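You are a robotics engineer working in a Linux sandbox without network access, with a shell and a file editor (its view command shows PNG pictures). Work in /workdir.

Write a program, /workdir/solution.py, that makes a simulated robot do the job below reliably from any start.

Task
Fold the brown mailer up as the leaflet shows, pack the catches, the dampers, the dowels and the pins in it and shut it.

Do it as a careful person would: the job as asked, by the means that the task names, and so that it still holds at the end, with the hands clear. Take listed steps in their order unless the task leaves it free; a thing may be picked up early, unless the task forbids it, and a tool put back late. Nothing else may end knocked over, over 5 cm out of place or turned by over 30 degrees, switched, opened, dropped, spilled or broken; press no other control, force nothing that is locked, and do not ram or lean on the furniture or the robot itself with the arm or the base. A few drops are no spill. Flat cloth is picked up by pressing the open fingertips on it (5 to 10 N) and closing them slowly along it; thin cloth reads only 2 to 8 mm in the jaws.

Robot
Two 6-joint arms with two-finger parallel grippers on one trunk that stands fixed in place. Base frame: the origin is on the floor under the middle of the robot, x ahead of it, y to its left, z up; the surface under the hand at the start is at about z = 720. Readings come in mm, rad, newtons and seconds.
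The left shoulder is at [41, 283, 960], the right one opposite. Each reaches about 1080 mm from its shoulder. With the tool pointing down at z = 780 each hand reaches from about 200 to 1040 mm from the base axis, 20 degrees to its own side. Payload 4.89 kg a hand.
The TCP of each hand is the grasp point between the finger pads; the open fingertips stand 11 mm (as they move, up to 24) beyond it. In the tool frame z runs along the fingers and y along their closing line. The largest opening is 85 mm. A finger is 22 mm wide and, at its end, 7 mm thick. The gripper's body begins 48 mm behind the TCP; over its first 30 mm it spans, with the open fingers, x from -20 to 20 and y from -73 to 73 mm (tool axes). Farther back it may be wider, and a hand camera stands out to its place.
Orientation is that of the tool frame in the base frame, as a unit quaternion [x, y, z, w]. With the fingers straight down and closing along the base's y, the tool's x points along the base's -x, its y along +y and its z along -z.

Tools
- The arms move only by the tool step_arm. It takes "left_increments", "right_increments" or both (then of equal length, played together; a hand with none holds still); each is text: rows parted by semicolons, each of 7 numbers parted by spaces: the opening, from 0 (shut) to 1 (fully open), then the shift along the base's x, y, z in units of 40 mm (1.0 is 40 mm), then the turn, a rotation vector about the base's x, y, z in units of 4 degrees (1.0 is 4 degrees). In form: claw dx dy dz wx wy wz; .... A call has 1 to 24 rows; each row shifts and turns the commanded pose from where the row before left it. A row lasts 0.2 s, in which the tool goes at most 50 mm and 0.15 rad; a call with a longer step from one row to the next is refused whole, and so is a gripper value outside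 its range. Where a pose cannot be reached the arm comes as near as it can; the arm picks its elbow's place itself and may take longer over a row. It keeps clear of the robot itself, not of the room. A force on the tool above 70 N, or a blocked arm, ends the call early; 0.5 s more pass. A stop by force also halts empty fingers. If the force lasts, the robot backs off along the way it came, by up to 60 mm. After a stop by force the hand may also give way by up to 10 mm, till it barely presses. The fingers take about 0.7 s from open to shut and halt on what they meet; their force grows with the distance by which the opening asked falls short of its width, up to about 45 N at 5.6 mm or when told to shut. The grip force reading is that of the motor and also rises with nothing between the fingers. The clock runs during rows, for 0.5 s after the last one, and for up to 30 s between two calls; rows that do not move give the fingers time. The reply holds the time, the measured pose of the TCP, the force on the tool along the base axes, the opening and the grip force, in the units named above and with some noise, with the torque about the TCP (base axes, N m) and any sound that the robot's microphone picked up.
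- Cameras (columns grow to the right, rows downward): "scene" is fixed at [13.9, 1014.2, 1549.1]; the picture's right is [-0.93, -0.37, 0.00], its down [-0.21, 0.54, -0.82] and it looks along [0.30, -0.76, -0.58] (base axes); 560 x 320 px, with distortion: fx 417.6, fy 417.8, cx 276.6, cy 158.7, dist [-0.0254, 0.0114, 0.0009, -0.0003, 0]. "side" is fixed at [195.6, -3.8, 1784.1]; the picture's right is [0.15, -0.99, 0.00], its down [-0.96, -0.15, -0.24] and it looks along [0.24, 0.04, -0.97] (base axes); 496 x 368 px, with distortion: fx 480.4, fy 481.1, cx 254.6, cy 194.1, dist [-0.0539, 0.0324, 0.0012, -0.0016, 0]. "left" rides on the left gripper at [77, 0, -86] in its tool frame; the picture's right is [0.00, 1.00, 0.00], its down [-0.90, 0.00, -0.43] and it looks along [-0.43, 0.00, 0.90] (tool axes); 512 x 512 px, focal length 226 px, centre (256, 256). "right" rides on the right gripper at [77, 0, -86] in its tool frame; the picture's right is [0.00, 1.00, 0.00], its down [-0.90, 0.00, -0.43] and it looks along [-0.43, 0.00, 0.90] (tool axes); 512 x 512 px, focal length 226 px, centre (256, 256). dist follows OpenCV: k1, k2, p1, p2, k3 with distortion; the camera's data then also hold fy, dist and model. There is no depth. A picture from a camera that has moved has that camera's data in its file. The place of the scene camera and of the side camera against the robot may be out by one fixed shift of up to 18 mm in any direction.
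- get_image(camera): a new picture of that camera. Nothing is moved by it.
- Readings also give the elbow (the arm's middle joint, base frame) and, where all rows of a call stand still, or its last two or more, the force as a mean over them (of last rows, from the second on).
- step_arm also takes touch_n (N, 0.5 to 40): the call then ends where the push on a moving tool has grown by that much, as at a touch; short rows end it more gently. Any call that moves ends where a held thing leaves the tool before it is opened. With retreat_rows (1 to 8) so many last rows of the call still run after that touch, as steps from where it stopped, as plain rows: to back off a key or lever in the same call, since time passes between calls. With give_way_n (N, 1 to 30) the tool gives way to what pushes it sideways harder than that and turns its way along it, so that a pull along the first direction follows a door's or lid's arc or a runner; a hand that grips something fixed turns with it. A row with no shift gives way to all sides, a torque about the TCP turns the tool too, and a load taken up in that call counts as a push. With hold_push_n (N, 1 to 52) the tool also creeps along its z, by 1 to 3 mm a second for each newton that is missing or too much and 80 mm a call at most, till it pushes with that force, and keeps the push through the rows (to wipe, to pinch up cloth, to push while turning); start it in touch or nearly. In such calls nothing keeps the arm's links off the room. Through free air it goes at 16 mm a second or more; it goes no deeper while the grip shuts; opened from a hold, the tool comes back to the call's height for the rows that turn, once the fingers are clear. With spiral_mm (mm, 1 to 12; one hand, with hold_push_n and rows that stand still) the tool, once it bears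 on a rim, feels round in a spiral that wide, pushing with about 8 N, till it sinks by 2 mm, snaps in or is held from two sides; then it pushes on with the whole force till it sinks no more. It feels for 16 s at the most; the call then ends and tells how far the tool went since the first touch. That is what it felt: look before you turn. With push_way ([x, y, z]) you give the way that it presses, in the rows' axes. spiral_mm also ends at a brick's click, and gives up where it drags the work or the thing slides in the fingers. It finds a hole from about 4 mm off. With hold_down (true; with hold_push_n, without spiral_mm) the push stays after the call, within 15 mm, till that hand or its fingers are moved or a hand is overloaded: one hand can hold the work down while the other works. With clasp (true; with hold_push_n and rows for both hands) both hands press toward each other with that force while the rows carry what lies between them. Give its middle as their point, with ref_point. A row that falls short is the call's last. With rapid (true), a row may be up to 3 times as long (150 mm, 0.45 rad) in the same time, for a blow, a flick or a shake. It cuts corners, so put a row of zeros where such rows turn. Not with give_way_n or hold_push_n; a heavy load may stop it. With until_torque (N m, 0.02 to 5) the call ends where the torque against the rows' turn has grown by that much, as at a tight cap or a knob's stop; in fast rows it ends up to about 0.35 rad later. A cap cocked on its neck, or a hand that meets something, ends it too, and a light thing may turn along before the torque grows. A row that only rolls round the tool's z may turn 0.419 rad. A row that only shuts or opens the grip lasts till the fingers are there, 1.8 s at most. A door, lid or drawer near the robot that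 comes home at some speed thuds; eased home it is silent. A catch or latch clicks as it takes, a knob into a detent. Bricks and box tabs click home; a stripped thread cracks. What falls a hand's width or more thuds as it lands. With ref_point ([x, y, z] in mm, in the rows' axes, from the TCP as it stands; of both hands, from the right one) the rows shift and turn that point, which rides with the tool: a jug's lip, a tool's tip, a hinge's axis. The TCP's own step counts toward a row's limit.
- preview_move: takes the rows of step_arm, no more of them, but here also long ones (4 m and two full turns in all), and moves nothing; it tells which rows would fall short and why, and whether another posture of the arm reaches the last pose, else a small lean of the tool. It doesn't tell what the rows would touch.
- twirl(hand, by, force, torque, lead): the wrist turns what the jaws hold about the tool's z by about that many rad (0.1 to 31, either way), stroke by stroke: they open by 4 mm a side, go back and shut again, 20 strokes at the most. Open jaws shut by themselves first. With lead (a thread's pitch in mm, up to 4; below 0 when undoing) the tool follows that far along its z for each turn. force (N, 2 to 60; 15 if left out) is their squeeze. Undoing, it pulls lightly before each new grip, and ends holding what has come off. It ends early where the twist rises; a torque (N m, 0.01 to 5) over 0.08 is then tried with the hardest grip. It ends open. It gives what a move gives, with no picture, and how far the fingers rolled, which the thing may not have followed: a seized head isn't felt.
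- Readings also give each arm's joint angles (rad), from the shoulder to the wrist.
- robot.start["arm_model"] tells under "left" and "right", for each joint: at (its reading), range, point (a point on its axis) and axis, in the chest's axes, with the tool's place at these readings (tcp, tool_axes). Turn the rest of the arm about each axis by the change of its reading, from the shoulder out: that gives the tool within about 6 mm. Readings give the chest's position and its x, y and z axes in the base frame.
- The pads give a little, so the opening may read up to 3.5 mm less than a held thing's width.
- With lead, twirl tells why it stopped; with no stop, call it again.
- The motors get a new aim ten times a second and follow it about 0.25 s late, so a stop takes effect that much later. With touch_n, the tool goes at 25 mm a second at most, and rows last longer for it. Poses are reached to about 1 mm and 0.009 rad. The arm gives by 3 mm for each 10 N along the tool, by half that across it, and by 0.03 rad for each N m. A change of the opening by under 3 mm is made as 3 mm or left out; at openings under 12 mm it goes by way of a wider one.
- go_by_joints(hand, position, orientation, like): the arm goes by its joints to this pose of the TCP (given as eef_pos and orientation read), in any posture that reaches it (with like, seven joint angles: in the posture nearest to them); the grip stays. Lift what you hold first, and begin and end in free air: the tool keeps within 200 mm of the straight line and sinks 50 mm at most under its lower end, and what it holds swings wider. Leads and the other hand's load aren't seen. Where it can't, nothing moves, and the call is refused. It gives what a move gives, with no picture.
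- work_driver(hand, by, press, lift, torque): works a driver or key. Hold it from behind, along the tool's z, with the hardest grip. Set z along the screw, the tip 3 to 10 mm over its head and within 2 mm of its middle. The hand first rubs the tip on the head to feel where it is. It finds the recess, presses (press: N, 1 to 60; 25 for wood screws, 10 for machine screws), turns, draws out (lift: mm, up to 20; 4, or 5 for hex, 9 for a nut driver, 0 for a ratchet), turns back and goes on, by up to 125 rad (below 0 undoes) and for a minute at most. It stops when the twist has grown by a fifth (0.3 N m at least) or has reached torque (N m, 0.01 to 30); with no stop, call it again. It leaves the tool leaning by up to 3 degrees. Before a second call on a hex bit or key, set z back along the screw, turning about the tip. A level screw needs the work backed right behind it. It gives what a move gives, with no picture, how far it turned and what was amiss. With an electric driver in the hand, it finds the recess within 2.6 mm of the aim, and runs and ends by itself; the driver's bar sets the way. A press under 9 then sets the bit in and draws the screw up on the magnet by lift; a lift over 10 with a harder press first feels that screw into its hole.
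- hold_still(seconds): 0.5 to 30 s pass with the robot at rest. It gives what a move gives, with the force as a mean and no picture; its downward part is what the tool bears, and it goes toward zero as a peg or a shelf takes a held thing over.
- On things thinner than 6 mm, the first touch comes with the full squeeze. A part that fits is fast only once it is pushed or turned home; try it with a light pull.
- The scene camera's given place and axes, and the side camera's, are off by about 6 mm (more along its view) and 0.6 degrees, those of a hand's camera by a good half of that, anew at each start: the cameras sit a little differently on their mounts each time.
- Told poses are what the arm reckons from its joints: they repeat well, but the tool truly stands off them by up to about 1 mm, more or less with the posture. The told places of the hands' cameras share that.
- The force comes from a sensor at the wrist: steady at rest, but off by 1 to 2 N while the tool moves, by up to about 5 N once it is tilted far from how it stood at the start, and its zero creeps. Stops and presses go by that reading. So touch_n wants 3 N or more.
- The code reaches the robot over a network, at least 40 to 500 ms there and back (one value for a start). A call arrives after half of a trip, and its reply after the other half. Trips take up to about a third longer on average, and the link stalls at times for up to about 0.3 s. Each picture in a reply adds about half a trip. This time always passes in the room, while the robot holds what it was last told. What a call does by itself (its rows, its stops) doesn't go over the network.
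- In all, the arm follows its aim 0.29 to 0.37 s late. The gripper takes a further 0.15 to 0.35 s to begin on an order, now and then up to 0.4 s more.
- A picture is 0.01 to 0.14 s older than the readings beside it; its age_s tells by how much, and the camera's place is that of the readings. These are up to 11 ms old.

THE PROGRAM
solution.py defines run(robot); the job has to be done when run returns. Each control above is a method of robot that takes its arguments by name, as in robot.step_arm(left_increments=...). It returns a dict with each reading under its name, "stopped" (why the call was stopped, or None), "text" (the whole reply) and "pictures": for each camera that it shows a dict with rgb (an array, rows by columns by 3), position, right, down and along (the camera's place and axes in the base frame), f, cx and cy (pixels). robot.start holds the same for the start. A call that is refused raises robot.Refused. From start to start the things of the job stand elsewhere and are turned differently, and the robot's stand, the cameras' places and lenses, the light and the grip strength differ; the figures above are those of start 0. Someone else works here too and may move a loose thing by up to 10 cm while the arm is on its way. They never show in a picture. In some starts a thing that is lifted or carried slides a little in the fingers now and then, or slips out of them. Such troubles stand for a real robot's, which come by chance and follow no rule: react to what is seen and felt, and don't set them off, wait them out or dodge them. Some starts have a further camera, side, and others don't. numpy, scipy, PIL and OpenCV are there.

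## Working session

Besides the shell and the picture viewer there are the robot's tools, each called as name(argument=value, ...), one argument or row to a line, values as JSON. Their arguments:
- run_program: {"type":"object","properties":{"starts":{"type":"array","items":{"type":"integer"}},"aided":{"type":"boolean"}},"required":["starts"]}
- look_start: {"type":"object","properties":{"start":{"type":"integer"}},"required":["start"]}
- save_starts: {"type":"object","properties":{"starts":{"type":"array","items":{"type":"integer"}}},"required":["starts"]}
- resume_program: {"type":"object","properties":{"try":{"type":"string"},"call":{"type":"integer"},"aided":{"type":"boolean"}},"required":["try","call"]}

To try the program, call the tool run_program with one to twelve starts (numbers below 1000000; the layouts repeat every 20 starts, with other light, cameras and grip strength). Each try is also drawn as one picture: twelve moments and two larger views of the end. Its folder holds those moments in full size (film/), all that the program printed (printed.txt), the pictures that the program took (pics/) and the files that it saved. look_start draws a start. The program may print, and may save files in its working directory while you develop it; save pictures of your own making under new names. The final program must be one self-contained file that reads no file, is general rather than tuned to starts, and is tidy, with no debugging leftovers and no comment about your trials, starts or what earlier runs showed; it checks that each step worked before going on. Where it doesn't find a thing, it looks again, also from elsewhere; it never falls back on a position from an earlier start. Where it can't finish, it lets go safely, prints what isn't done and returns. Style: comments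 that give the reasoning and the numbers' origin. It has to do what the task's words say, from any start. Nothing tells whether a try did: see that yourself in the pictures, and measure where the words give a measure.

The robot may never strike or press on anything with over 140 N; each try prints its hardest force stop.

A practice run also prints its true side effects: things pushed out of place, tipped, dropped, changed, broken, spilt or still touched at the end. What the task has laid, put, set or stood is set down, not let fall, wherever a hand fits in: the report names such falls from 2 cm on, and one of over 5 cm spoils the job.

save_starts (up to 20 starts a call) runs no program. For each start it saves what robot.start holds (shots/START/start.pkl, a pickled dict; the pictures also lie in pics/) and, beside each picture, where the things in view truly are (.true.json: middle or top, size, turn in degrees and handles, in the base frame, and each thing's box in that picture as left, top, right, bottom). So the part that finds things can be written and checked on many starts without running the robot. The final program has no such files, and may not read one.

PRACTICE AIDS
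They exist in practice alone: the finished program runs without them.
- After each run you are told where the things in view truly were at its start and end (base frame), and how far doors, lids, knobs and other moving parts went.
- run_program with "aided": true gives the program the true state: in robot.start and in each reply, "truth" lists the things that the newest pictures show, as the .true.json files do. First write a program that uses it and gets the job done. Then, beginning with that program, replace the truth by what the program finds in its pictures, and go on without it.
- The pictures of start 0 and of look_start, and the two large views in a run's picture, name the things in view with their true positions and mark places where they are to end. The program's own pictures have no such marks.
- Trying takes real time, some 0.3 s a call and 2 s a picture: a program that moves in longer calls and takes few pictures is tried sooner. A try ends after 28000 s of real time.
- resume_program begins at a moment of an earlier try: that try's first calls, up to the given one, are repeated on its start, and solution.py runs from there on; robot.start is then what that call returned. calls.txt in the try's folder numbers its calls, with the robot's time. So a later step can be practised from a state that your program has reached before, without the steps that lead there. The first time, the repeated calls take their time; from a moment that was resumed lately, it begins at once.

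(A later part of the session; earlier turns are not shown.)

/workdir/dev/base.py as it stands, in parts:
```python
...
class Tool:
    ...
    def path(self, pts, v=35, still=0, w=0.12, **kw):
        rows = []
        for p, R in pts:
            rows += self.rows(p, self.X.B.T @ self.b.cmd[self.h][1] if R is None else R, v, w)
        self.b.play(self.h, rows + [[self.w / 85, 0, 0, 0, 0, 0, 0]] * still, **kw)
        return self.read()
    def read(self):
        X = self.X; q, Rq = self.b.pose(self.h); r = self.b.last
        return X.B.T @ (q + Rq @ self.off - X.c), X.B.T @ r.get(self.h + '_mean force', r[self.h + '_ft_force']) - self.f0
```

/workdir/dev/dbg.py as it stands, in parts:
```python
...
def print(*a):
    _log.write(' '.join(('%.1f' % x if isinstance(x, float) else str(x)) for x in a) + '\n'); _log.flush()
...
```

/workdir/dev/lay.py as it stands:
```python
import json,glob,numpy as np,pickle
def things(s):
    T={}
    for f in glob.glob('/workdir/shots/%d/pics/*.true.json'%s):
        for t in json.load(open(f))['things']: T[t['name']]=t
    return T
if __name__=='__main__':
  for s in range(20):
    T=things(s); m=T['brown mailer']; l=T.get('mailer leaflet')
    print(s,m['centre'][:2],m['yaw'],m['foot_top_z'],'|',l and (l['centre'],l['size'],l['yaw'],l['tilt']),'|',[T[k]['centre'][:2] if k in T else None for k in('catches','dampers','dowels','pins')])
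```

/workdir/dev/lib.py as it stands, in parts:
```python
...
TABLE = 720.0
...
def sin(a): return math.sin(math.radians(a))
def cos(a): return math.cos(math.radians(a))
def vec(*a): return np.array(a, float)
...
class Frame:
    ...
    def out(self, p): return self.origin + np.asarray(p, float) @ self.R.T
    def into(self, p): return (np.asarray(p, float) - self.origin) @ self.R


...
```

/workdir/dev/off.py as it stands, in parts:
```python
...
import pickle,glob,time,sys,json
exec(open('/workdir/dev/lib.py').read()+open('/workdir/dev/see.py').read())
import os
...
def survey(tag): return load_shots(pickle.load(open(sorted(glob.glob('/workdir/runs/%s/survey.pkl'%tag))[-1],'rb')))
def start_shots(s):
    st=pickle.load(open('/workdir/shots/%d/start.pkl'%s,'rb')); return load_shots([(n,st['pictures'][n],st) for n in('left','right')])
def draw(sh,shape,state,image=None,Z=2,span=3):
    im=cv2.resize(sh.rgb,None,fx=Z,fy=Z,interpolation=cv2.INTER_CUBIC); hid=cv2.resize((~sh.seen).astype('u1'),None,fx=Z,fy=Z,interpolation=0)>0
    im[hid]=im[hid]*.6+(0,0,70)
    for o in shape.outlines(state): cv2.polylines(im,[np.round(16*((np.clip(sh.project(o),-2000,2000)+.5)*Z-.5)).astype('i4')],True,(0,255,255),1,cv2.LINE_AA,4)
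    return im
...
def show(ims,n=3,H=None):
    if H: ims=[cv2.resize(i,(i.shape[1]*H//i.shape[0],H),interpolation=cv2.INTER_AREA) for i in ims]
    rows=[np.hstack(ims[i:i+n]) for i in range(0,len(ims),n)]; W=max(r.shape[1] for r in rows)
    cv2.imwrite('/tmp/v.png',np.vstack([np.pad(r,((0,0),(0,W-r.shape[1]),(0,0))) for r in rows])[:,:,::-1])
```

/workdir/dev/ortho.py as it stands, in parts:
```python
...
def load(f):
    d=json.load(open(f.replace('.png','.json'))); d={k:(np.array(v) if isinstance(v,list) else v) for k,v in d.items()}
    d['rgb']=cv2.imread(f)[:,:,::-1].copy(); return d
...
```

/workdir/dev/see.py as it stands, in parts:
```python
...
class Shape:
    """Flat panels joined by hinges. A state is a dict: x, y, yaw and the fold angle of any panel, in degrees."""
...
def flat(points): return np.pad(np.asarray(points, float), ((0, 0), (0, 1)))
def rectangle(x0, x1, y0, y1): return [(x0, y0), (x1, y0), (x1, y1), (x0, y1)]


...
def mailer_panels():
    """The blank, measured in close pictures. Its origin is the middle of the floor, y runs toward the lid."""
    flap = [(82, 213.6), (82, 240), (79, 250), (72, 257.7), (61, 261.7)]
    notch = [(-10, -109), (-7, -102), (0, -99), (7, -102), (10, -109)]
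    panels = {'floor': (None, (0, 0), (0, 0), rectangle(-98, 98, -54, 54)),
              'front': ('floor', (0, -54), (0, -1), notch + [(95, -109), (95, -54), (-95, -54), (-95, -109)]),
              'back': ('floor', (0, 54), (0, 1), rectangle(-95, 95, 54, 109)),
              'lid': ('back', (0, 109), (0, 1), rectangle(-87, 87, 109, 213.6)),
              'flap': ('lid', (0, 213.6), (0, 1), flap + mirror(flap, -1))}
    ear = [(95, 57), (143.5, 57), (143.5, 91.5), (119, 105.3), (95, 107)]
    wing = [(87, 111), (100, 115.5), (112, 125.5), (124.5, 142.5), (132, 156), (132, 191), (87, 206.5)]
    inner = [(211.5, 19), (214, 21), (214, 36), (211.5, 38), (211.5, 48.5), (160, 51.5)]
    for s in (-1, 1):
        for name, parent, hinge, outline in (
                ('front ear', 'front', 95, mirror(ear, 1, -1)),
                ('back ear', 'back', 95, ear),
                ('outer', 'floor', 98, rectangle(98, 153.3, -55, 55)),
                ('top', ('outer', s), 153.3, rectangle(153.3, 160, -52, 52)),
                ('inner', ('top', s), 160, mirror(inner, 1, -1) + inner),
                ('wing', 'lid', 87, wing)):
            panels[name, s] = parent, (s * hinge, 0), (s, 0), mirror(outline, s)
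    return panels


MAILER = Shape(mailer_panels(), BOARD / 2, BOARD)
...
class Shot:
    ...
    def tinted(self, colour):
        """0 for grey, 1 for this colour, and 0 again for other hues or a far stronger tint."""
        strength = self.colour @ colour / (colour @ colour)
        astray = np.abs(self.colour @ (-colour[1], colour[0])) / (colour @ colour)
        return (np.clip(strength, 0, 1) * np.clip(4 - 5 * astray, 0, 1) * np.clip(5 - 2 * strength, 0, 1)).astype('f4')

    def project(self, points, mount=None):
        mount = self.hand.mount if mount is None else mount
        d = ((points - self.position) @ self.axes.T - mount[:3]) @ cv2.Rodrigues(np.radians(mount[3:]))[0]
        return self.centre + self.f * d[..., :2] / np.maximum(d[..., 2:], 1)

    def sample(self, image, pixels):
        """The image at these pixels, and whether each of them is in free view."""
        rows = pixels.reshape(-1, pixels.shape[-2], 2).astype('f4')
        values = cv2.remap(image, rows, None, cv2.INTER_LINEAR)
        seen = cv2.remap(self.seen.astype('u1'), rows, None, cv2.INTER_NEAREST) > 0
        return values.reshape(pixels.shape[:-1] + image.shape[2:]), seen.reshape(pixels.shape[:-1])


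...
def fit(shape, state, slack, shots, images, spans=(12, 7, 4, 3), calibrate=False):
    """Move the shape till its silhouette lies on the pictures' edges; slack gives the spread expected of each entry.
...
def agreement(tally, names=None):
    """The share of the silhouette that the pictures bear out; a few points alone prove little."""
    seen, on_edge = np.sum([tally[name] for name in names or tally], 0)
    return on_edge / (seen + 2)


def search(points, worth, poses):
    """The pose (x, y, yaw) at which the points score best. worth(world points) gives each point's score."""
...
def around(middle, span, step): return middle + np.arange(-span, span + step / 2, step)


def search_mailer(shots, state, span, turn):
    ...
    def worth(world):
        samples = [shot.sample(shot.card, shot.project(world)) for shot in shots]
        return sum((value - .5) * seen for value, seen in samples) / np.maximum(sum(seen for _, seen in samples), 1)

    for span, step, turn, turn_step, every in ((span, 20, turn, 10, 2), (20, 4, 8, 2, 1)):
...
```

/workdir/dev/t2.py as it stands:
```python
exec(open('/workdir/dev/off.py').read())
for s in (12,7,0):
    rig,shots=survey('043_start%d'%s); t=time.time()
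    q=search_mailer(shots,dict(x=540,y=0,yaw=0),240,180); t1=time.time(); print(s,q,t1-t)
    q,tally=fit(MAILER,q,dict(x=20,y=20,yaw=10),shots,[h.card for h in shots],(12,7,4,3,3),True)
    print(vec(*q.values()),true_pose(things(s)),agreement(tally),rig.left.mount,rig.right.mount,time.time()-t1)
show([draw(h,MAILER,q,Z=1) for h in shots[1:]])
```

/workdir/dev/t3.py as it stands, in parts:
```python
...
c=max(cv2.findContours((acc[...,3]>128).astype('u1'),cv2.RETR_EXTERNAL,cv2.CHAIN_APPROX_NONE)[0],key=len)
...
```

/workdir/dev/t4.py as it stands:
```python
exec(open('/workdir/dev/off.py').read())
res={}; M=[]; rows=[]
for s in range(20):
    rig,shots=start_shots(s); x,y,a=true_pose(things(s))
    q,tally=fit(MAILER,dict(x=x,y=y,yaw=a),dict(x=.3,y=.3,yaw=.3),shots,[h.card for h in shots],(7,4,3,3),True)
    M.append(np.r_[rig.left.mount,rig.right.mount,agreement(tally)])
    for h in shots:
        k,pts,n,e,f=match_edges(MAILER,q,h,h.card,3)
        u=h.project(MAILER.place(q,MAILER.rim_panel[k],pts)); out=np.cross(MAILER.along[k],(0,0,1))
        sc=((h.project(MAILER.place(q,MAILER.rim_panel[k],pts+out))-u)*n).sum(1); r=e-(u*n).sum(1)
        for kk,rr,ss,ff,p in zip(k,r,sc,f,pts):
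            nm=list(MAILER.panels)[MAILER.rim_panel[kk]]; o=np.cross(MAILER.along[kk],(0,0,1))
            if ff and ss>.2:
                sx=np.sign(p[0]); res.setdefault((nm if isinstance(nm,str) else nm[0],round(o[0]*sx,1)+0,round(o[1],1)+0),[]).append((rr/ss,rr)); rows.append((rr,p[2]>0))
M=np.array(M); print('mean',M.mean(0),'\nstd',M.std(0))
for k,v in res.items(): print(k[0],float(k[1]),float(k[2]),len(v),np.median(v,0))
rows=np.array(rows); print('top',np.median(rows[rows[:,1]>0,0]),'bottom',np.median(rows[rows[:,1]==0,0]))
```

```bash
cd /workdir; python3 dev/t3.py >/dev/null; python3 - <<'E'
import numpy as np,sys; sys.path.insert(0,'dev')
from lay import *
from scipy.ndimage import gaussian_filter1d as g
a=np.load('/tmp/avg.npy')[...,:3].mean(2); S=3; X=np.arange(-225,225,1/S)+.5/S; Y=np.arange(275,-120,-1/S)-.5/S
def mins(p,c):
    d=g(p,3,order=2); return [(round(float(c[i]),1),round(float(d[i]*100),1)) for i in range(1,len(p)-1) if d[i]>d[i-1] and d[i]>d[i+1] and d[i]>.012]
print('x',[m for m in mins(a[(abs(Y)<15)].mean(0),X) if 0<m[0]<205]); print('x lid',[m for m in mins(a[(abs(Y-165)<15)].mean(0),X) if 0<m[0]<125])
print('y',[m for m in mins(a[:,(abs(X)<70)&(abs(X)>20)].mean(1),Y) if -100<m[0]<255])
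# truth geometry by Procrustes over all starts
D={}
for s in range(20):
    T=things(s); P={}
    for n,t in T.items():
        if n.startswith('brown mailer'):
            for k in('centre','pivot'):
                if k in t: P[n[13:],k]=t[k][:2]
            if 'handles' in t: P[n[13:],'h']=t['handles'][0][:2]
    m=T['brown mailer']; A=np.radians(m['yaw']); R=np.array([[np.cos(A),-np.sin(A)],[np.sin(A),np.cos(A)]])
    for k,p in P.items(): D.setdefault(k,{})[s]=(np.array(p)-m['centre'][:2])@R
mean={k:np.mean(list(v.values()),0) for k,v in D.items()}
import pickle; pickle.dump(mean,open('dev/truthpts.pkl','wb'))
for k,v in mean.items():
    if 'left' not in k[0]: print(k,np.round(v,1),end='; ')
E
```

```text
x [(3.8, 2.5), (11.5, 4.0), (18.8, 4.6), (26.5, 4.4), (33.8, 4.3), (41.8, 3.7), (49.2, 4.0), (56.5, 3.3), (64.5, 3.7), (71.8, 3.4), (79.8, 4.2), (87.2, 3.5), (95.8, 11.7), (109.2, 4.1), (117.5, 3.7), (124.5, 4.2), (132.8, 4.3), (139.8, 4.7), (149.5, 2.6), (152.5, 5.8), (159.5, 10.1), (166.8, 5.7), (174.5, 4.9), (181.8, 6.1), (189.8, 5.2), (197.2, 5.5)]
x lid [(3.8, 2.5), (11.2, 2.6), (18.8, 3.2), (26.5, 3.0), (33.8, 2.9), (41.8, 2.6), (49.5, 2.3), (56.5, 2.7), (64.2, 2.0), (71.8, 2.7), (85.8, 10.1), (114.2, 1.3)]
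y [(211.8, 8.6), (108.2, 10.6), (53.5, 11.0), (-37.2, 1.5), (-54.5, 10.8)]
('', 'centre') [0. 0.]; ('right lid wing', 'centre') [107.1 162.4]; ('right lid wing', 'pivot') [ 86.9 159.9]; ('right lid wing', 'h') [124.9 173.6]; ('right back ear', 'centre') [118.6  80.2]; ('right back ear', 'pivot') [95.  82.3]; ('right back ear', 'h') [136.9  76.2]; ('lid', 'centre') [  0.3 161.5]; ('lid', 'pivot') [  0.3 109.1]; ('tuck flap', 'centre') [  0.3 237.8]; ('tuck flap', 'pivot') [  0.5 213.6]; ('tuck flap', 'h') [  0.6 253.9]; ('right inner wall', 'centre') [187.2  -0.2]; ('right inner wall', 'pivot') [159.9  -0.2]; ('right inner wall', 'h') [ 2.064e+02 -1.000e-01]; ('right wall top', 'centre') [1.567e+02 1.000e-01]; ('right wall top', 'pivot') [153.4  -0.2]; ('right outer wall', 'centre') [1.261e+02 1.000e-01]; ('right outer wall', 'pivot') [98.2  0. ]; ('right front ear', 'centre') [118.2 -80.2]; ('right front ear', 'pivot') [ 94.7 -82.1]; ('right front ear', 'h') [136.8 -76.2]; ('back wall', 'centre') [ 0.2 81.8]; ('back wall', 'pivot') [ 0. 54.]; ('front wall', 'centre') [ -0.4 -81.2]; ('front wall', 'pivot') [ -0.1 -54. ]; 
```

```bash
cd /workdir; python3 - <<'E'
import re
s=open('dev/see.py').read()
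s=re.sub(r"    flap = \[.*\n","    flap = [(82.5, 213.6), (82.5, 242), (79.6, 252), (72.5, 259.8), (61.5, 263.7)]\n",s)
s=re.sub(r"    notch = \[.*\n","    notch = [(-10.5 * cos(a), -109.3 + 10.5 * sin(a)) for a in range(0, 181, 30)]\n",s)
s=s.replace("[(95, -109), (95, -54), (-95, -54), (-95, -109)]","[(95, -109.3), (95, -54), (-95, -54), (-95, -109.3)]")
s=re.sub(r"    ear = \[.*\n","    ear = [(95, 57), (144.5, 57), (144.5, 92), (119.7, 105.9), (95, 107.6)]\n",s)
s=re.sub(r"    wing = \[.*\n","    wing = [(87, 111.5), (100.8, 116.2), (112.9, 126.4), (125.5, 143.6), (132.9, 157.3), (132.9, 192.5), (87, 208.1)]\n",s)
s=re.sub(r"    inner = \[.*\n","    inner = [(213, 19), (215.4, 21), (215.4, 36), (213, 38), (213, 48.8), (160, 51.8)]\n",s)
s=s.replace("rectangle(98, 153.3, -55, 55)","rectangle(98, 153.3, -55.5, 55.5)")
open('dev/see.py','w').write(s)
E
cat >> dev/off.py <<'E'
_PTS=pickle.load(open('/workdir/dev/truthpts.pkl','rb'))
def true_pose(T):
    a=[];b=[]
    for n,t in T.items():
        if n.startswith('brown mailer'):
            for k,p in (('centre',t.get('centre')),('pivot',t.get('pivot')),('h',t.get('handles',[None])[0])):
                if p and (n[13:],k) in _PTS: a.append(complex(*_PTS[n[13:],k])); b.append(complex(*p[:2]))
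    a=np.array(a);b=np.array(b); r=((b-b.mean())*np.conj(a-a.mean())).sum(); r/=abs(r); o=b.mean()-r*a.mean()
    return round(float(o.real),1),round(float(o.imag),1),round(float(np.degrees(np.angle(r))),2)
E
python3 dev/t4.py | head -2; python3 dev/t2.py | grep -v np.f
cat > dev/t5.py <<'E'
exec(open('/workdir/dev/off.py').read())
X,Y=np.meshgrid(np.arange(1100,100,-3.),np.arange(700,-700,-3.),indexing='ij'); ims=[]
for s in (12,7,0):
    rig,shots=survey('043_start%d'%s)
    V=[h.sample(h.rgb.astype('f4')/h.hand.grey*90,h.project(np.dstack([X,Y,X*0+720]))) for h in shots]
    ims.append(np.clip(sum(v*k[...,None] for v,k in V)/np.maximum(sum(k for v,k in V),1)[...,None],0,255).astype('u1'))
show(ims)
E
rm -f /tmp/v.png; python3 dev/t5.py
```

```text
mean [-0.8  -0.78  1.24  0.09  0.12  0.   -0.14 -0.24 -2.03  0.06 -0.04 -0.06  0.99] 
std [1.37 1.73 2.8  0.15 0.14 0.18 2.   1.48 3.63 0.12 0.17 0.16 0.01]
[ 612.19  -16.27 -150.46] (611.3, -15.0, -150.23) 0.9820359281437125 [ 0.39 -1.25 -3.05  0.18 -0.11 -0.05] [-0.8  -1.02 -7.09 -0.17  0.02  0.1 ] 0.09470009803771973
[663.06 110.29  96.96] (661.8, 109.9, 97.17) 0.9894736842105263 [-0.36 -2.44  1.57 -0.13 -0.21  0.26] [-3.56 -3.59  2.32  0.17 -0.23  0.01] 0.0743710994720459
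[384.23  37.94 -94.12] (383.4, 37.8, -94.14) 0.9916782246879334 [-0.04 -0.06 -3.52  0.02  0.   -0.17] [-1.01  3.25 -2.42 -0.02  0.02  0.18] 0.11106634140014648
```

View /tmp/v.png

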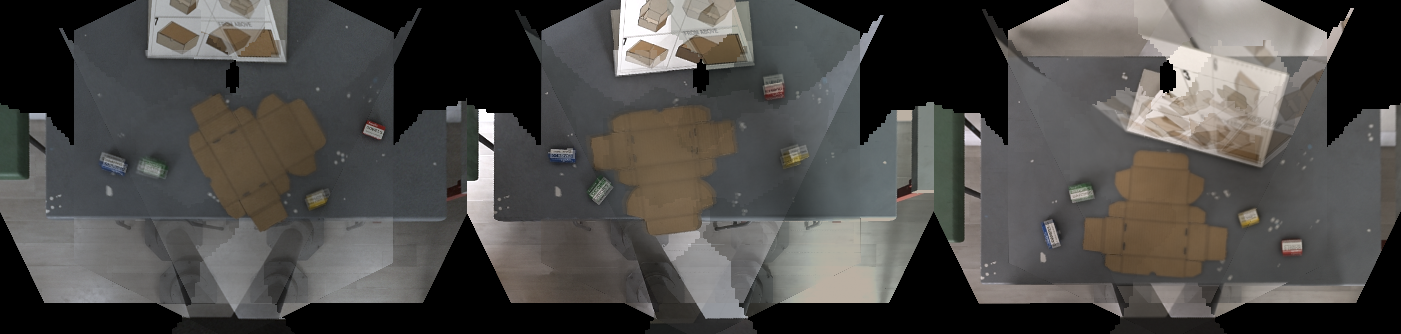

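```bash
cd /workdir; cat > dev/see2.py <<'E'


class Carton:
    """A coloured carton. Its top bears a white label, which leaves a coloured stripe along one long side."""
    HEIGHT, STRIPE = 18, .28

    def __init__(self, name, length, width, colour, slot):
        self.name, self.length, self.width, self.colour, self.slot = name, length, width, vec(*colour), slot
        x, y, border = length / 2, width / 2, width * (.5 - self.STRIPE)
        self.label = Shape({'label': (None, (0, 0), (0, 0), rectangle(-x, x, -y, border))}, self.HEIGHT, 0)
        row = np.linspace(4 - x, x - 4, 7)
        self.probes = vec(*[(u, v, self.HEIGHT) for v in (3 - y, -2, border - 3, (y + border) / 2, -4 - y) for u in row],
                          *[(s * (x + 4), v, self.HEIGHT) for s in (-1, 1) for v in (4 - y, -2, border - 3)])
        self.state = None

    @property
    def frame(self): return Frame(self.state['x'], self.state['y'], self.state['yaw'])

    def find(self, shots, grid, z=0):
        """Look for the carton among these places (x, y); z is the height that it stands on."""
        tints = [shot.tinted(self.colour) for shot in shots]
        tops = flat(grid) + (0, 0, TABLE + z + self.HEIGHT)
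        strength = merged(shots, [cv2.GaussianBlur(np.maximum(2 * t - 1, 0), (0, 0), 3) for t in tints], tops[None])[0]
        for _ in range(3):
            k = strength.argmax()
            if strength[k] > .05 and self.examine(shots, tints, tops[k], z):
                return True
            strength[np.linalg.norm(tops - tops[k], axis=1) < 45] = 0
        return False

    def examine(self, shots, tints, top, z):
        patch = top + flat(lattice(-60, 60, -60, 60, 4))
        views = []
        for shot, tint in zip(shots, tints):
            light, seen = shot.sample(shot.light, shot.project(patch))
            if seen.mean() > .5:
                # The label is an eighth of the patch, and what lies round it more than half.
                low, high = np.percentile(light[seen], (50, 95))
                views.append((shot, tint, np.clip((shot.light - low) / max(high - low, .2), 0, 1).astype('f4')))
        if not views:
            return False
        shots, tints, whites = zip(*views)

        def worth(world):
            white, tint = (2 * merged(shots, images, world, .5) - 1 for images in (whites, tints))
            return np.hstack([white[:, :21], 2 * tint[:, 21:28], -white[:, 28:]])

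        score, state = search(self.probes + (0, 0, z), worth, (around(top[0], 36, 4), around(top[1], 36, 4), around(0, 180, 10)))
        state, tally = fit(self.label, {**state, 'z': z}, dict(x=5, y=5, yaw=8), shots, whites, (5, 3, 3))
        self.quality = score, agreement(tally)
        if score > .45 and agreement(tally) > .45:
            self.state = state
            return True
        return False


def lattice(x0, x1, y0, y1, step):
    return np.stack(np.meshgrid(np.arange(x0, x1 + 1, step), np.arange(y0, y1 + 1, step), indexing='ij'), -1).reshape(-1, 2)


def merged(shots, images, world, unseen=0):
    """The mean over the shots that see each point."""
    samples = [shot.sample(image, shot.project(world)) for shot, image in zip(shots, images)]
    count = sum(seen.astype(int) for _, seen in samples)
    return np.where(count, sum(value * seen for value, seen in samples) / np.maximum(count, 1), unseen)


class Table:
    """The table's front and side edges and the leaflet's foot, from a view of the table top from above."""

    def __init__(self, shots):
        xs, ys = np.arange(150, 1150, 3.), np.arange(-750, 750, 3.)
        world = np.stack(np.meshgrid(xs, ys, [TABLE], indexing='ij'), -1)[:, :, 0]
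        views = [shot.sample(shot.light, shot.project(world)) for shot in shots]
        light = np.ma.array([v for v, _ in views], mask=[~seen for _, seen in views])

        def first_line(places, steps):
            # An edge shows in the same place all along its length; the median passes over things and specks.
            strength = np.ma.median(np.abs(np.ma.mean(steps, 0)), 1).filled(0)
            strong = strength > max(.035, 4 * np.median(strength[:15]))
            return places[strong.argmax()] if strong.any() else places[-1]

        near = np.flatnonzero(xs < 650)[:0:-1]
        self.front = first_line(xs[near], (light[:, near + 1] - light[:, near - 1])[:, :, np.abs(ys) < 500])
        band = light[:, (xs > self.front + 20) & (xs < self.front + 350)].swapaxes(1, 2)
        outward = np.flatnonzero(ys > 400)[:-1], np.flatnonzero(ys < -400)[:0:-1]
        self.left, self.right = (first_line(ys[k], band[:, k + 1] - band[:, k - 1]) for k in outward)

        # The leaflet is the large white patch. It leans back, so the patch's near rim is its foot.
        white = (light.min(0).filled(0) > .4) & (xs > self.front + 250)[:, None] & (ys < self.left - 20) & (ys > self.right + 20)
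        white = cv2.morphologyEx(white.astype('u1'), cv2.MORPH_CLOSE, np.ones((3, 3)))
        white[xs > self.front + 620] = 0
        outlines = cv2.findContours(white, cv2.RETR_EXTERNAL, cv2.CHAIN_APPROX_NONE)[0]
        patch = np.zeros_like(white)
        cv2.drawContours(patch, [o for o in outlines if cv2.contourArea(o) > 1200], -1, 1, -1)
        patch = cv2.morphologyEx(patch, cv2.MORPH_OPEN, cv2.getStructuringElement(cv2.MORPH_ELLIPSE, (15, 15)))
        self.ys, self.back = ys, np.where(patch.any(0), xs[patch.argmax(0)], self.front + 620)

    def room_behind(self, points):
        """How far each point could move away from the robot before it meets the leaflet."""
        return np.interp(points[..., 1], self.ys, self.back) - points[..., 0]

    def places(self, step, margin=0):
        return lattice(self.front + margin, self.front + 600, self.right + margin, self.left - margin, step)


def make_cartons():
    return [Carton('catches', 66, 38, (-.56, .54), (-35, -18)), Carton('dampers', 70, 36, (-.42, -.51), (-33, 24)),
            Carton('dowels', 56, 38, (1.04, .13), (40, -18)), Carton('pins', 52, 36, (.21, 1.1), (42, 24))]
E
python3 - <<'E'
s=open('/workdir/dev/see.py').read()
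s=s.replace("""        samples = [shot.sample(shot.card, shot.project(world)) for shot in shots]
        return sum((value - .5) * seen for value, seen in samples) / np.maximum(sum(seen for _, seen in samples), 1)
""","""        return merged(shots, [shot.card for shot in shots], world, .5)
""")
open('/workdir/dev/see.py','w').write(s)
E
cat > dev/t6.py <<'E'
exec(open('/workdir/dev/off.py').read())
for s in (12,7,0):
    rig,shots=survey('043_start%d'%s); T=things(s); x,y,a=true_pose(T)
    fit(MAILER,dict(x=x,y=y,yaw=a),dict(x=20,y=20,yaw=10),shots,[h.card for h in shots],(12,7,4,3,3),True)
    t=time.time(); tb=Table(shots); print(s,tb.front,tb.left,tb.right,np.interp(np.arange(-400,401,50),tb.ys,tb.back).astype(int),round(time.time()-t,2))
    for c in make_cartons():
        t=time.time(); ok=c.find(shots,tb.places(6)); q=c.state; tr=T[c.name]
        print(c.name,ok,vec(*c.quality),ok and vec(q['x']-tr['centre'][0],q['y']-tr['centre'][1],(q['yaw']-tr['yaw']+180)%360-180),round(time.time()-t,2))
E=[]
for s in range(20):
    rig,shots=start_shots(s); T=things(s); x,y,a=true_pose(T)
    fit(MAILER,dict(x=x,y=y,yaw=a),dict(x=.3,y=.3,yaw=.3),shots,[h.card for h in shots],(7,4,3,3),True)
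    for c in make_cartons():
        tr=T[c.name]; c.quality=0,0; ok=c.find(shots,lattice(330,900,-520,520,6)); q=c.state
        vis=[h.sample(h.light,h.project(vec(*tr['centre'])+(0,0,9)+flat(lattice(-30,30,-30,30,10))))[1].mean() for h in shots]
        if ok:
            e=c.frame.into(vec(*tr['centre']))[:2]; e=vec(*e,(q['yaw']-tr['yaw']+180)%360-180,*c.quality); E.append(e)
            if np.abs(e[:3]).max()>3: print(s,c.name,e,vec(*vis))
        else: print(s,c.name,'none',vec(*c.quality),vec(*vis))
E=np.array(E); print(len(E),np.median(E,0),E.std(0),E.min(0))
E
python3 dev/t6.py
```

```text
12 453.0 558.0 -642.0 [1073 1073 1073 1073 1073 1073 1020 1030 1073 1021  927  933  933  937 1073 1073 1073] 0.07
catches True [0.73 0.94] [-0.26  0.45 -0.14] 0.44
dampers True [0.73 0.95] [ 1.21  0.39 -0.74] 0.26
dowels True [0.91 0.93] [ 0.12 -1.95  0.39] 0.16
pins True [0.93 0.97] [ 0.62 -1.   -0.05] 0.34
7 453.0 612.0 -585.0 [1073 1073 1073 1073 1073 1073 1005 1073 1002  970  888  882  879  951 1073 1073 1073] 0.05
catches True [0.91 0.97] [ 0.72 -0.01  0.04] 0.19
dampers True [0.7  0.87] [ 2.27  1.2  -0.15] 0.15
dowels True [0.7  0.94] [ 0.1  -0.57  0.47] 0.19
pins True [0.78 0.97] [-0.07  0.3   0.15] 0.32
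0 252.0 558.0 -639.0 [872 872 872 872 872 872 872 872 872 872 872 872 872 872 872 872 872] 0.06
catches True [0.68 0.88] [ 0.08 -0.39  0.27] 0.3
dampers True [0.68 0.94] [ 0.24 -0.42  0.3 ] 0.22
dowels True [0.87 0.96] [ 1.32  0.82 -0.02] 0.21
pins True [0.94 0.97] [ 1.03  1.15 -0.18] 0.29
3 catches none [0.39 0.88] [0.43 0.  ]
3 dampers [-0.16  3.99 -0.15  0.65  0.91] [1. 0.]
7 dowels [3.55 2.92 0.93 0.6  0.89] [0. 1.]
7 pins [ 3.87 -0.27  0.59  0.82  0.92] [0. 1.]
12 dowels [  -1.02  -11.38 -179.57    0.76    0.93] [0. 1.]
14 catches [ 0.04  4.51 -3.3   0.57  0.62] [1. 0.]
14 dowels none [0.4  0.62] [0.   0.43]
15 pins none [0. 0.] [0. 0.]
17 dowels none [0. 0.] [0. 0.]
19 pins none [0. 0.] [0. 0.]
75 [-0.19  0.45  0.12  0.8   0.92] [ 1.18  1.8  20.61  0.11  0.06] [  -2.07  -11.38 -179.57    0.53    0.62]
```

```bash
cd /workdir; python3 - <<'E'
s=open('dev/see2.py').read()
s=s.replace("""                          *[(s * (x + 4), v, self.HEIGHT) for s in (-1, 1) for v in (4 - y, -2, border - 3)])""",
"""                          *[(s * (x + 4), v, self.HEIGHT) for s in (-1, 1) for v in (4 - y, -2, border - 3)],
                          *[(u, -4 - y, 0) for u in row])""")
s=s.replace("""            return np.hstack([white[:, :21], 2 * tint[:, 21:28], -white[:, 28:]])""",
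"""            # A coloured side may pass for the stripe, but it can't cover both probes beyond the label's other edge.
            beyond = np.minimum(tint[:, 28:35], tint[:, 41:])
            return np.hstack([white[:, :21], 2 * tint[:, 21:28], -white[:, 28:41], -beyond])""")
a=s.index("        white = cv2.morphologyEx(white.astype"); b=s.index("        self.ys, self.back")
s=s[:a]+"""        white[xs > self.front + 640] = False
        patch = np.zeros(white.shape, 'u1')
        for outline in cv2.findContours(white.astype('u1'), cv2.RETR_EXTERNAL, cv2.CHAIN_APPROX_NONE)[0]:
            hull = cv2.convexHull(outline)
            if cv2.contourArea(hull) * 9 > 120 ** 2:
                cv2.fillConvexPoly(patch, hull, 1)
        self.dbg = white, patch
"""+s[b:]
s=s.replace("self.front + 620)","self.front + 640)")
open('dev/see2.py','w').write(s)
s=open('dev/t6.py').read()
s=s.replace("for s in (12,7,0):","ims=[]\nfor s in (12,7,0):").replace("    for c in make_cartons():\n        t=time","    ims.append(np.dstack([tb.dbg[0]*255,tb.dbg[0]*255,tb.dbg[1]*255]).astype('u1')[::-1,::-1]); show(ims,H=250)\n    for c in []:\n        t=time")
open('dev/t6.py','w').write(s)
E
rm -f /tmp/v.png; python3 dev/t6.py
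```

```text
12 453.0 558.0 -642.0 [1093 1093 1093 1093 1093  930  924  924  924  924  927  927  930  933 1093 1093 1093] 0.06
7 453.0 612.0 -585.0 [1093 1093 1093 1093 1093  918  909  903  897  891  885  882  876  946 1093 1093 1093] 0.07
0 252.0 558.0 -639.0 [892 892 892 892 783 729 709 696 717 741 892 892 892 892 892 892 892] 0.06
3 catches none [0.42 0.88] [0.43 0.  ]
3 dampers [-0.16  3.99 -0.15  0.7   0.91] [1. 0.]
7 dowels [3.55 2.92 0.93 0.66 0.89] [0. 1.]
7 pins [ 3.87 -0.27  0.59  0.85  0.92] [0. 1.]
14 catches [ -0.1  -10.71 179.51   0.62   0.62] [1. 0.]
14 dowels none [0.34 0.62] [0.   0.43]
15 pins none [0. 0.] [0. 0.]
17 dowels none [0. 0.] [0. 0.]
18 dampers [  -0.61   -9.78 -179.76    0.77    0.72] [1. 0.]
19 pins none [0. 0.] [0. 0.]
75 [-0.19  0.45  0.15  0.82  0.92] [ 1.18  2.04 29.34  0.09  0.06] [  -2.07  -10.71 -179.76    0.51    0.62]
```

View /tmp/v.png

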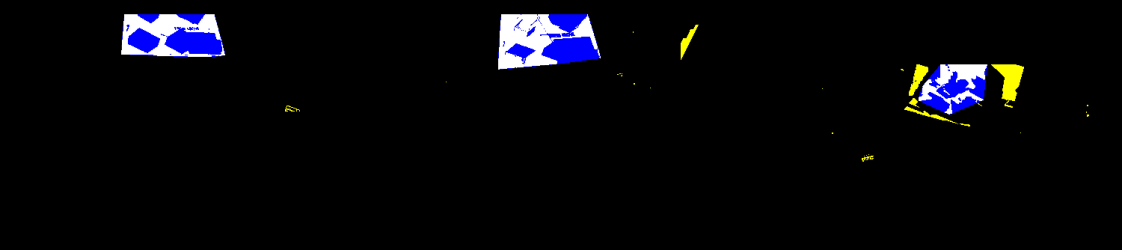

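```bash
cd /workdir; python3 - <<'E'
s=open('dev/see2.py').read()
a=s.index("        # The leaflet is the large"); b=s.index("        self.ys, self.back")
s=s[:a]+"""        # The leaflet is the large white patch. It leans back, so the patch's near rim is its foot.
        rear = ((xs > self.front + 250) & (xs < self.front + 640))[:, None] & (ys < self.left - 20) & (ys > self.right + 20)
        patches = np.zeros(light.shape, 'u1')
        for view, patch in zip(light.filled(0), patches):
            for outline in cv2.findContours(((view > .4) & rear).astype('u1'), cv2.RETR_EXTERNAL, cv2.CHAIN_APPROX_NONE)[0]:
                hull = cv2.convexHull(outline)
                if cv2.contourArea(hull) * 3 ** 2 > 100 ** 2:
                    cv2.fillConvexPoly(patch, hull, 1)
        patch = np.ma.array(patches, mask=light.mask).mean(0).filled(0) > .55
        self.dbg = light.max(0).filled(0) > .4, patch
"""+s[b:]
s=s.replace("""        score, state = search(self.probes + (0, 0, z), worth, (around(top[0], 36, 4), around(top[1], 36, 4), around(0, 180, 10)))
        state, tally = fit(self.label, {**state, 'z': z}, dict(x=5, y=5, yaw=8), shots, whites, (5, 3, 3))
""","""        probes = self.probes + (0, 0, z)
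        state = search(probes, worth, (around(top[0], 36, 4), around(top[1], 36, 4), around(0, 180, 10)))[1]
        state, tally = fit(self.label, {**state, 'z': z}, dict(x=5, y=5, yaw=8), shots, whites, (5, 3, 3))
        # The same label would fit a carton turned half round; now that it's placed well, let the stripe decide.
        x, y, _ = Frame(state['x'], state['y'], state['yaw']).out((0, -self.STRIPE * self.width, 0))
        score, state = max(search(probes, worth, ([state['x']], [state['y']], [state['yaw']])),
                           search(probes, worth, ([x], [y], [state['yaw'] + 180])), key=lambda found: found[0])
""")
open('dev/see2.py','w').write(s)
E
rm -f /tmp/v.png; python3 dev/t6.py
```

```text
12 453.0 558.0 -642.0 [1093 1093 1093 1093 1093 1093  929  924  927  927  927  948  933  938 1093 1093 1093] 0.08
7 453.0 612.0 -585.0 [1093 1093 1093 1093 1093 1093  927  936  921  891  885  882  876  946 1093 1093 1093] 0.07
0 252.0 558.0 -639.0 [892 822 669 663 633 639 651 663 678 690 892 892 892 892 892 892 892] 0.07
3 catches none [0.39 0.88] [0.43 0.  ]
3 dampers [-0.16  3.99 -0.15  0.78  0.91] [1. 0.]
7 dowels [3.55 2.92 0.93 0.7  0.89] [0. 1.]
7 pins [ 3.87 -0.27  0.59  0.9   0.92] [0. 1.]
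14 catches [ -0.1  -10.71 179.51   0.65   0.62] [1. 0.]
14 dowels none [0.22 0.62] [0.   0.43]
15 pins none [0. 0.] [0. 0.]
16 pins [  0.01  -7.19 179.58   0.74   0.9 ] [0.   0.71]
17 dowels none [0. 0.] [0. 0.]
18 dampers [  -0.61   -9.78 -179.76    0.77    0.72] [1. 0.]
19 pins none [0. 0.] [0. 0.]
75 [-0.19  0.45  0.15  0.86  0.92] [ 1.18  2.18 35.84  0.09  0.06] [  -2.07  -10.71 -179.76    0.46    0.62]
```

```bash
cd /workdir; python3 - <<'E'
s=open('dev/see2.py').read()
a=s.index("        # The leaflet is the large"); b=s.index("    def places")
s=s[:a]+"""        # The leaflet leans back on its white lower border: a line with white just behind it and none just before.
        whites = [np.clip((shot.light - .2) / .3, 0, 1).astype('f4') for shot in shots]
        probes = vec(*[(u, v, 0) for u in (6, -6) for v in np.linspace(-200, 200, 14)], *[(6, v, 0) for v in (-240, -222, 222, 240)])
        signs = np.repeat((1, -1, -1), (14, 14, 4))

        def worth(world): return signs * (2 * merged(shots, whites, world, .5) - 1)

        foot = search(probes, worth, (around(self.front + 450, 170, 7), around(0, 300, 50), around(0, 24, 3)))[1]
        score, foot = search(probes, worth, (around(foot['x'], 16, 2), around(foot['y'], 60, 10), around(foot['yaw'], 3, 1)))
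        self.leaflet = Frame(**foot) if score > .45 else None
        self.dbg = score, foot

    def gap(self, points):
        \"\"\"How far each point on the table is from the leaflet and from what lies behind it.\"\"\"
        x, y = np.moveaxis(self.leaflet.into(points)[..., :2], -1, 0)
        x, y = -x, np.abs(y) - 210
        return np.minimum(np.maximum(x, y), 0) + np.hypot(np.maximum(x, 0), np.maximum(y, 0))

"""+s[b:]
open('dev/see2.py','w').write(s)
s=open('dev/t6.py').read()
s=s.replace("np.interp(np.arange(-400,401,50),tb.ys,tb.back).astype(int)","round(tb.dbg[0],2),vec(*tb.dbg[1].values())").replace("    ims.append(np.dstack([tb.dbg[0]*255,tb.dbg[0]*255,tb.dbg[1]*255]).astype('u1')[::-1,::-1]); show(ims,H=250)\n","")
s=s.replace("            if np.abs(e[:3]).max()>3: print(s,c.name,e,vec(*vis))","""            if np.abs(e[:3]).max()>30:
                print(s,c.name,e,vec(*vis)); h=shots[np.argmax(vis)]; u=h.project(vec(*tr['centre'])); 
                for im,k in ((draw(h,c.label,q,Z=6),6),(cv2.resize(np.dstack([h.tinted(c.colour)*255]*3).astype('u1'),None,fx=6,fy=6),6)): ims.append(cv2.getRectSubPix(im,(260,260),tuple(u*k)))
""")+"show(ims,6)\n"
open('dev/t6.py','w').write(s)
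E
rm -f /tmp/v.png; python3 dev/t6.py
```

```text
12 453.0 558.0 -642.0 0.95 [928.  60.  -1.] 0.14
7 453.0 612.0 -585.0 0.78 [889.  40.   5.] 0.12
0 252.0 558.0 -639.0 0.77 [661. -50. -15.] 0.12
3 catches none [0.39 0.88] [0.43 0.  ]
14 catches [ -0.1  -10.71 179.51   0.65   0.62] [1. 0.]
14 dowels none [0.22 0.62] [0.   0.43]
15 pins none [0. 0.] [0. 0.]
16 pins [  0.01  -7.19 179.58   0.74   0.9 ] [0.   0.71]
17 dowels none [0. 0.] [0. 0.]
18 dampers [  -0.61   -9.78 -179.76    0.77    0.72] [1. 0.]
19 pins none [0. 0.] [0. 0.]
75 [-0.19  0.45  0.15  0.86  0.92] [ 1.18  2.18 35.84  0.09  0.06] [  -2.07  -10.71 -179.76    0.46    0.62]
```

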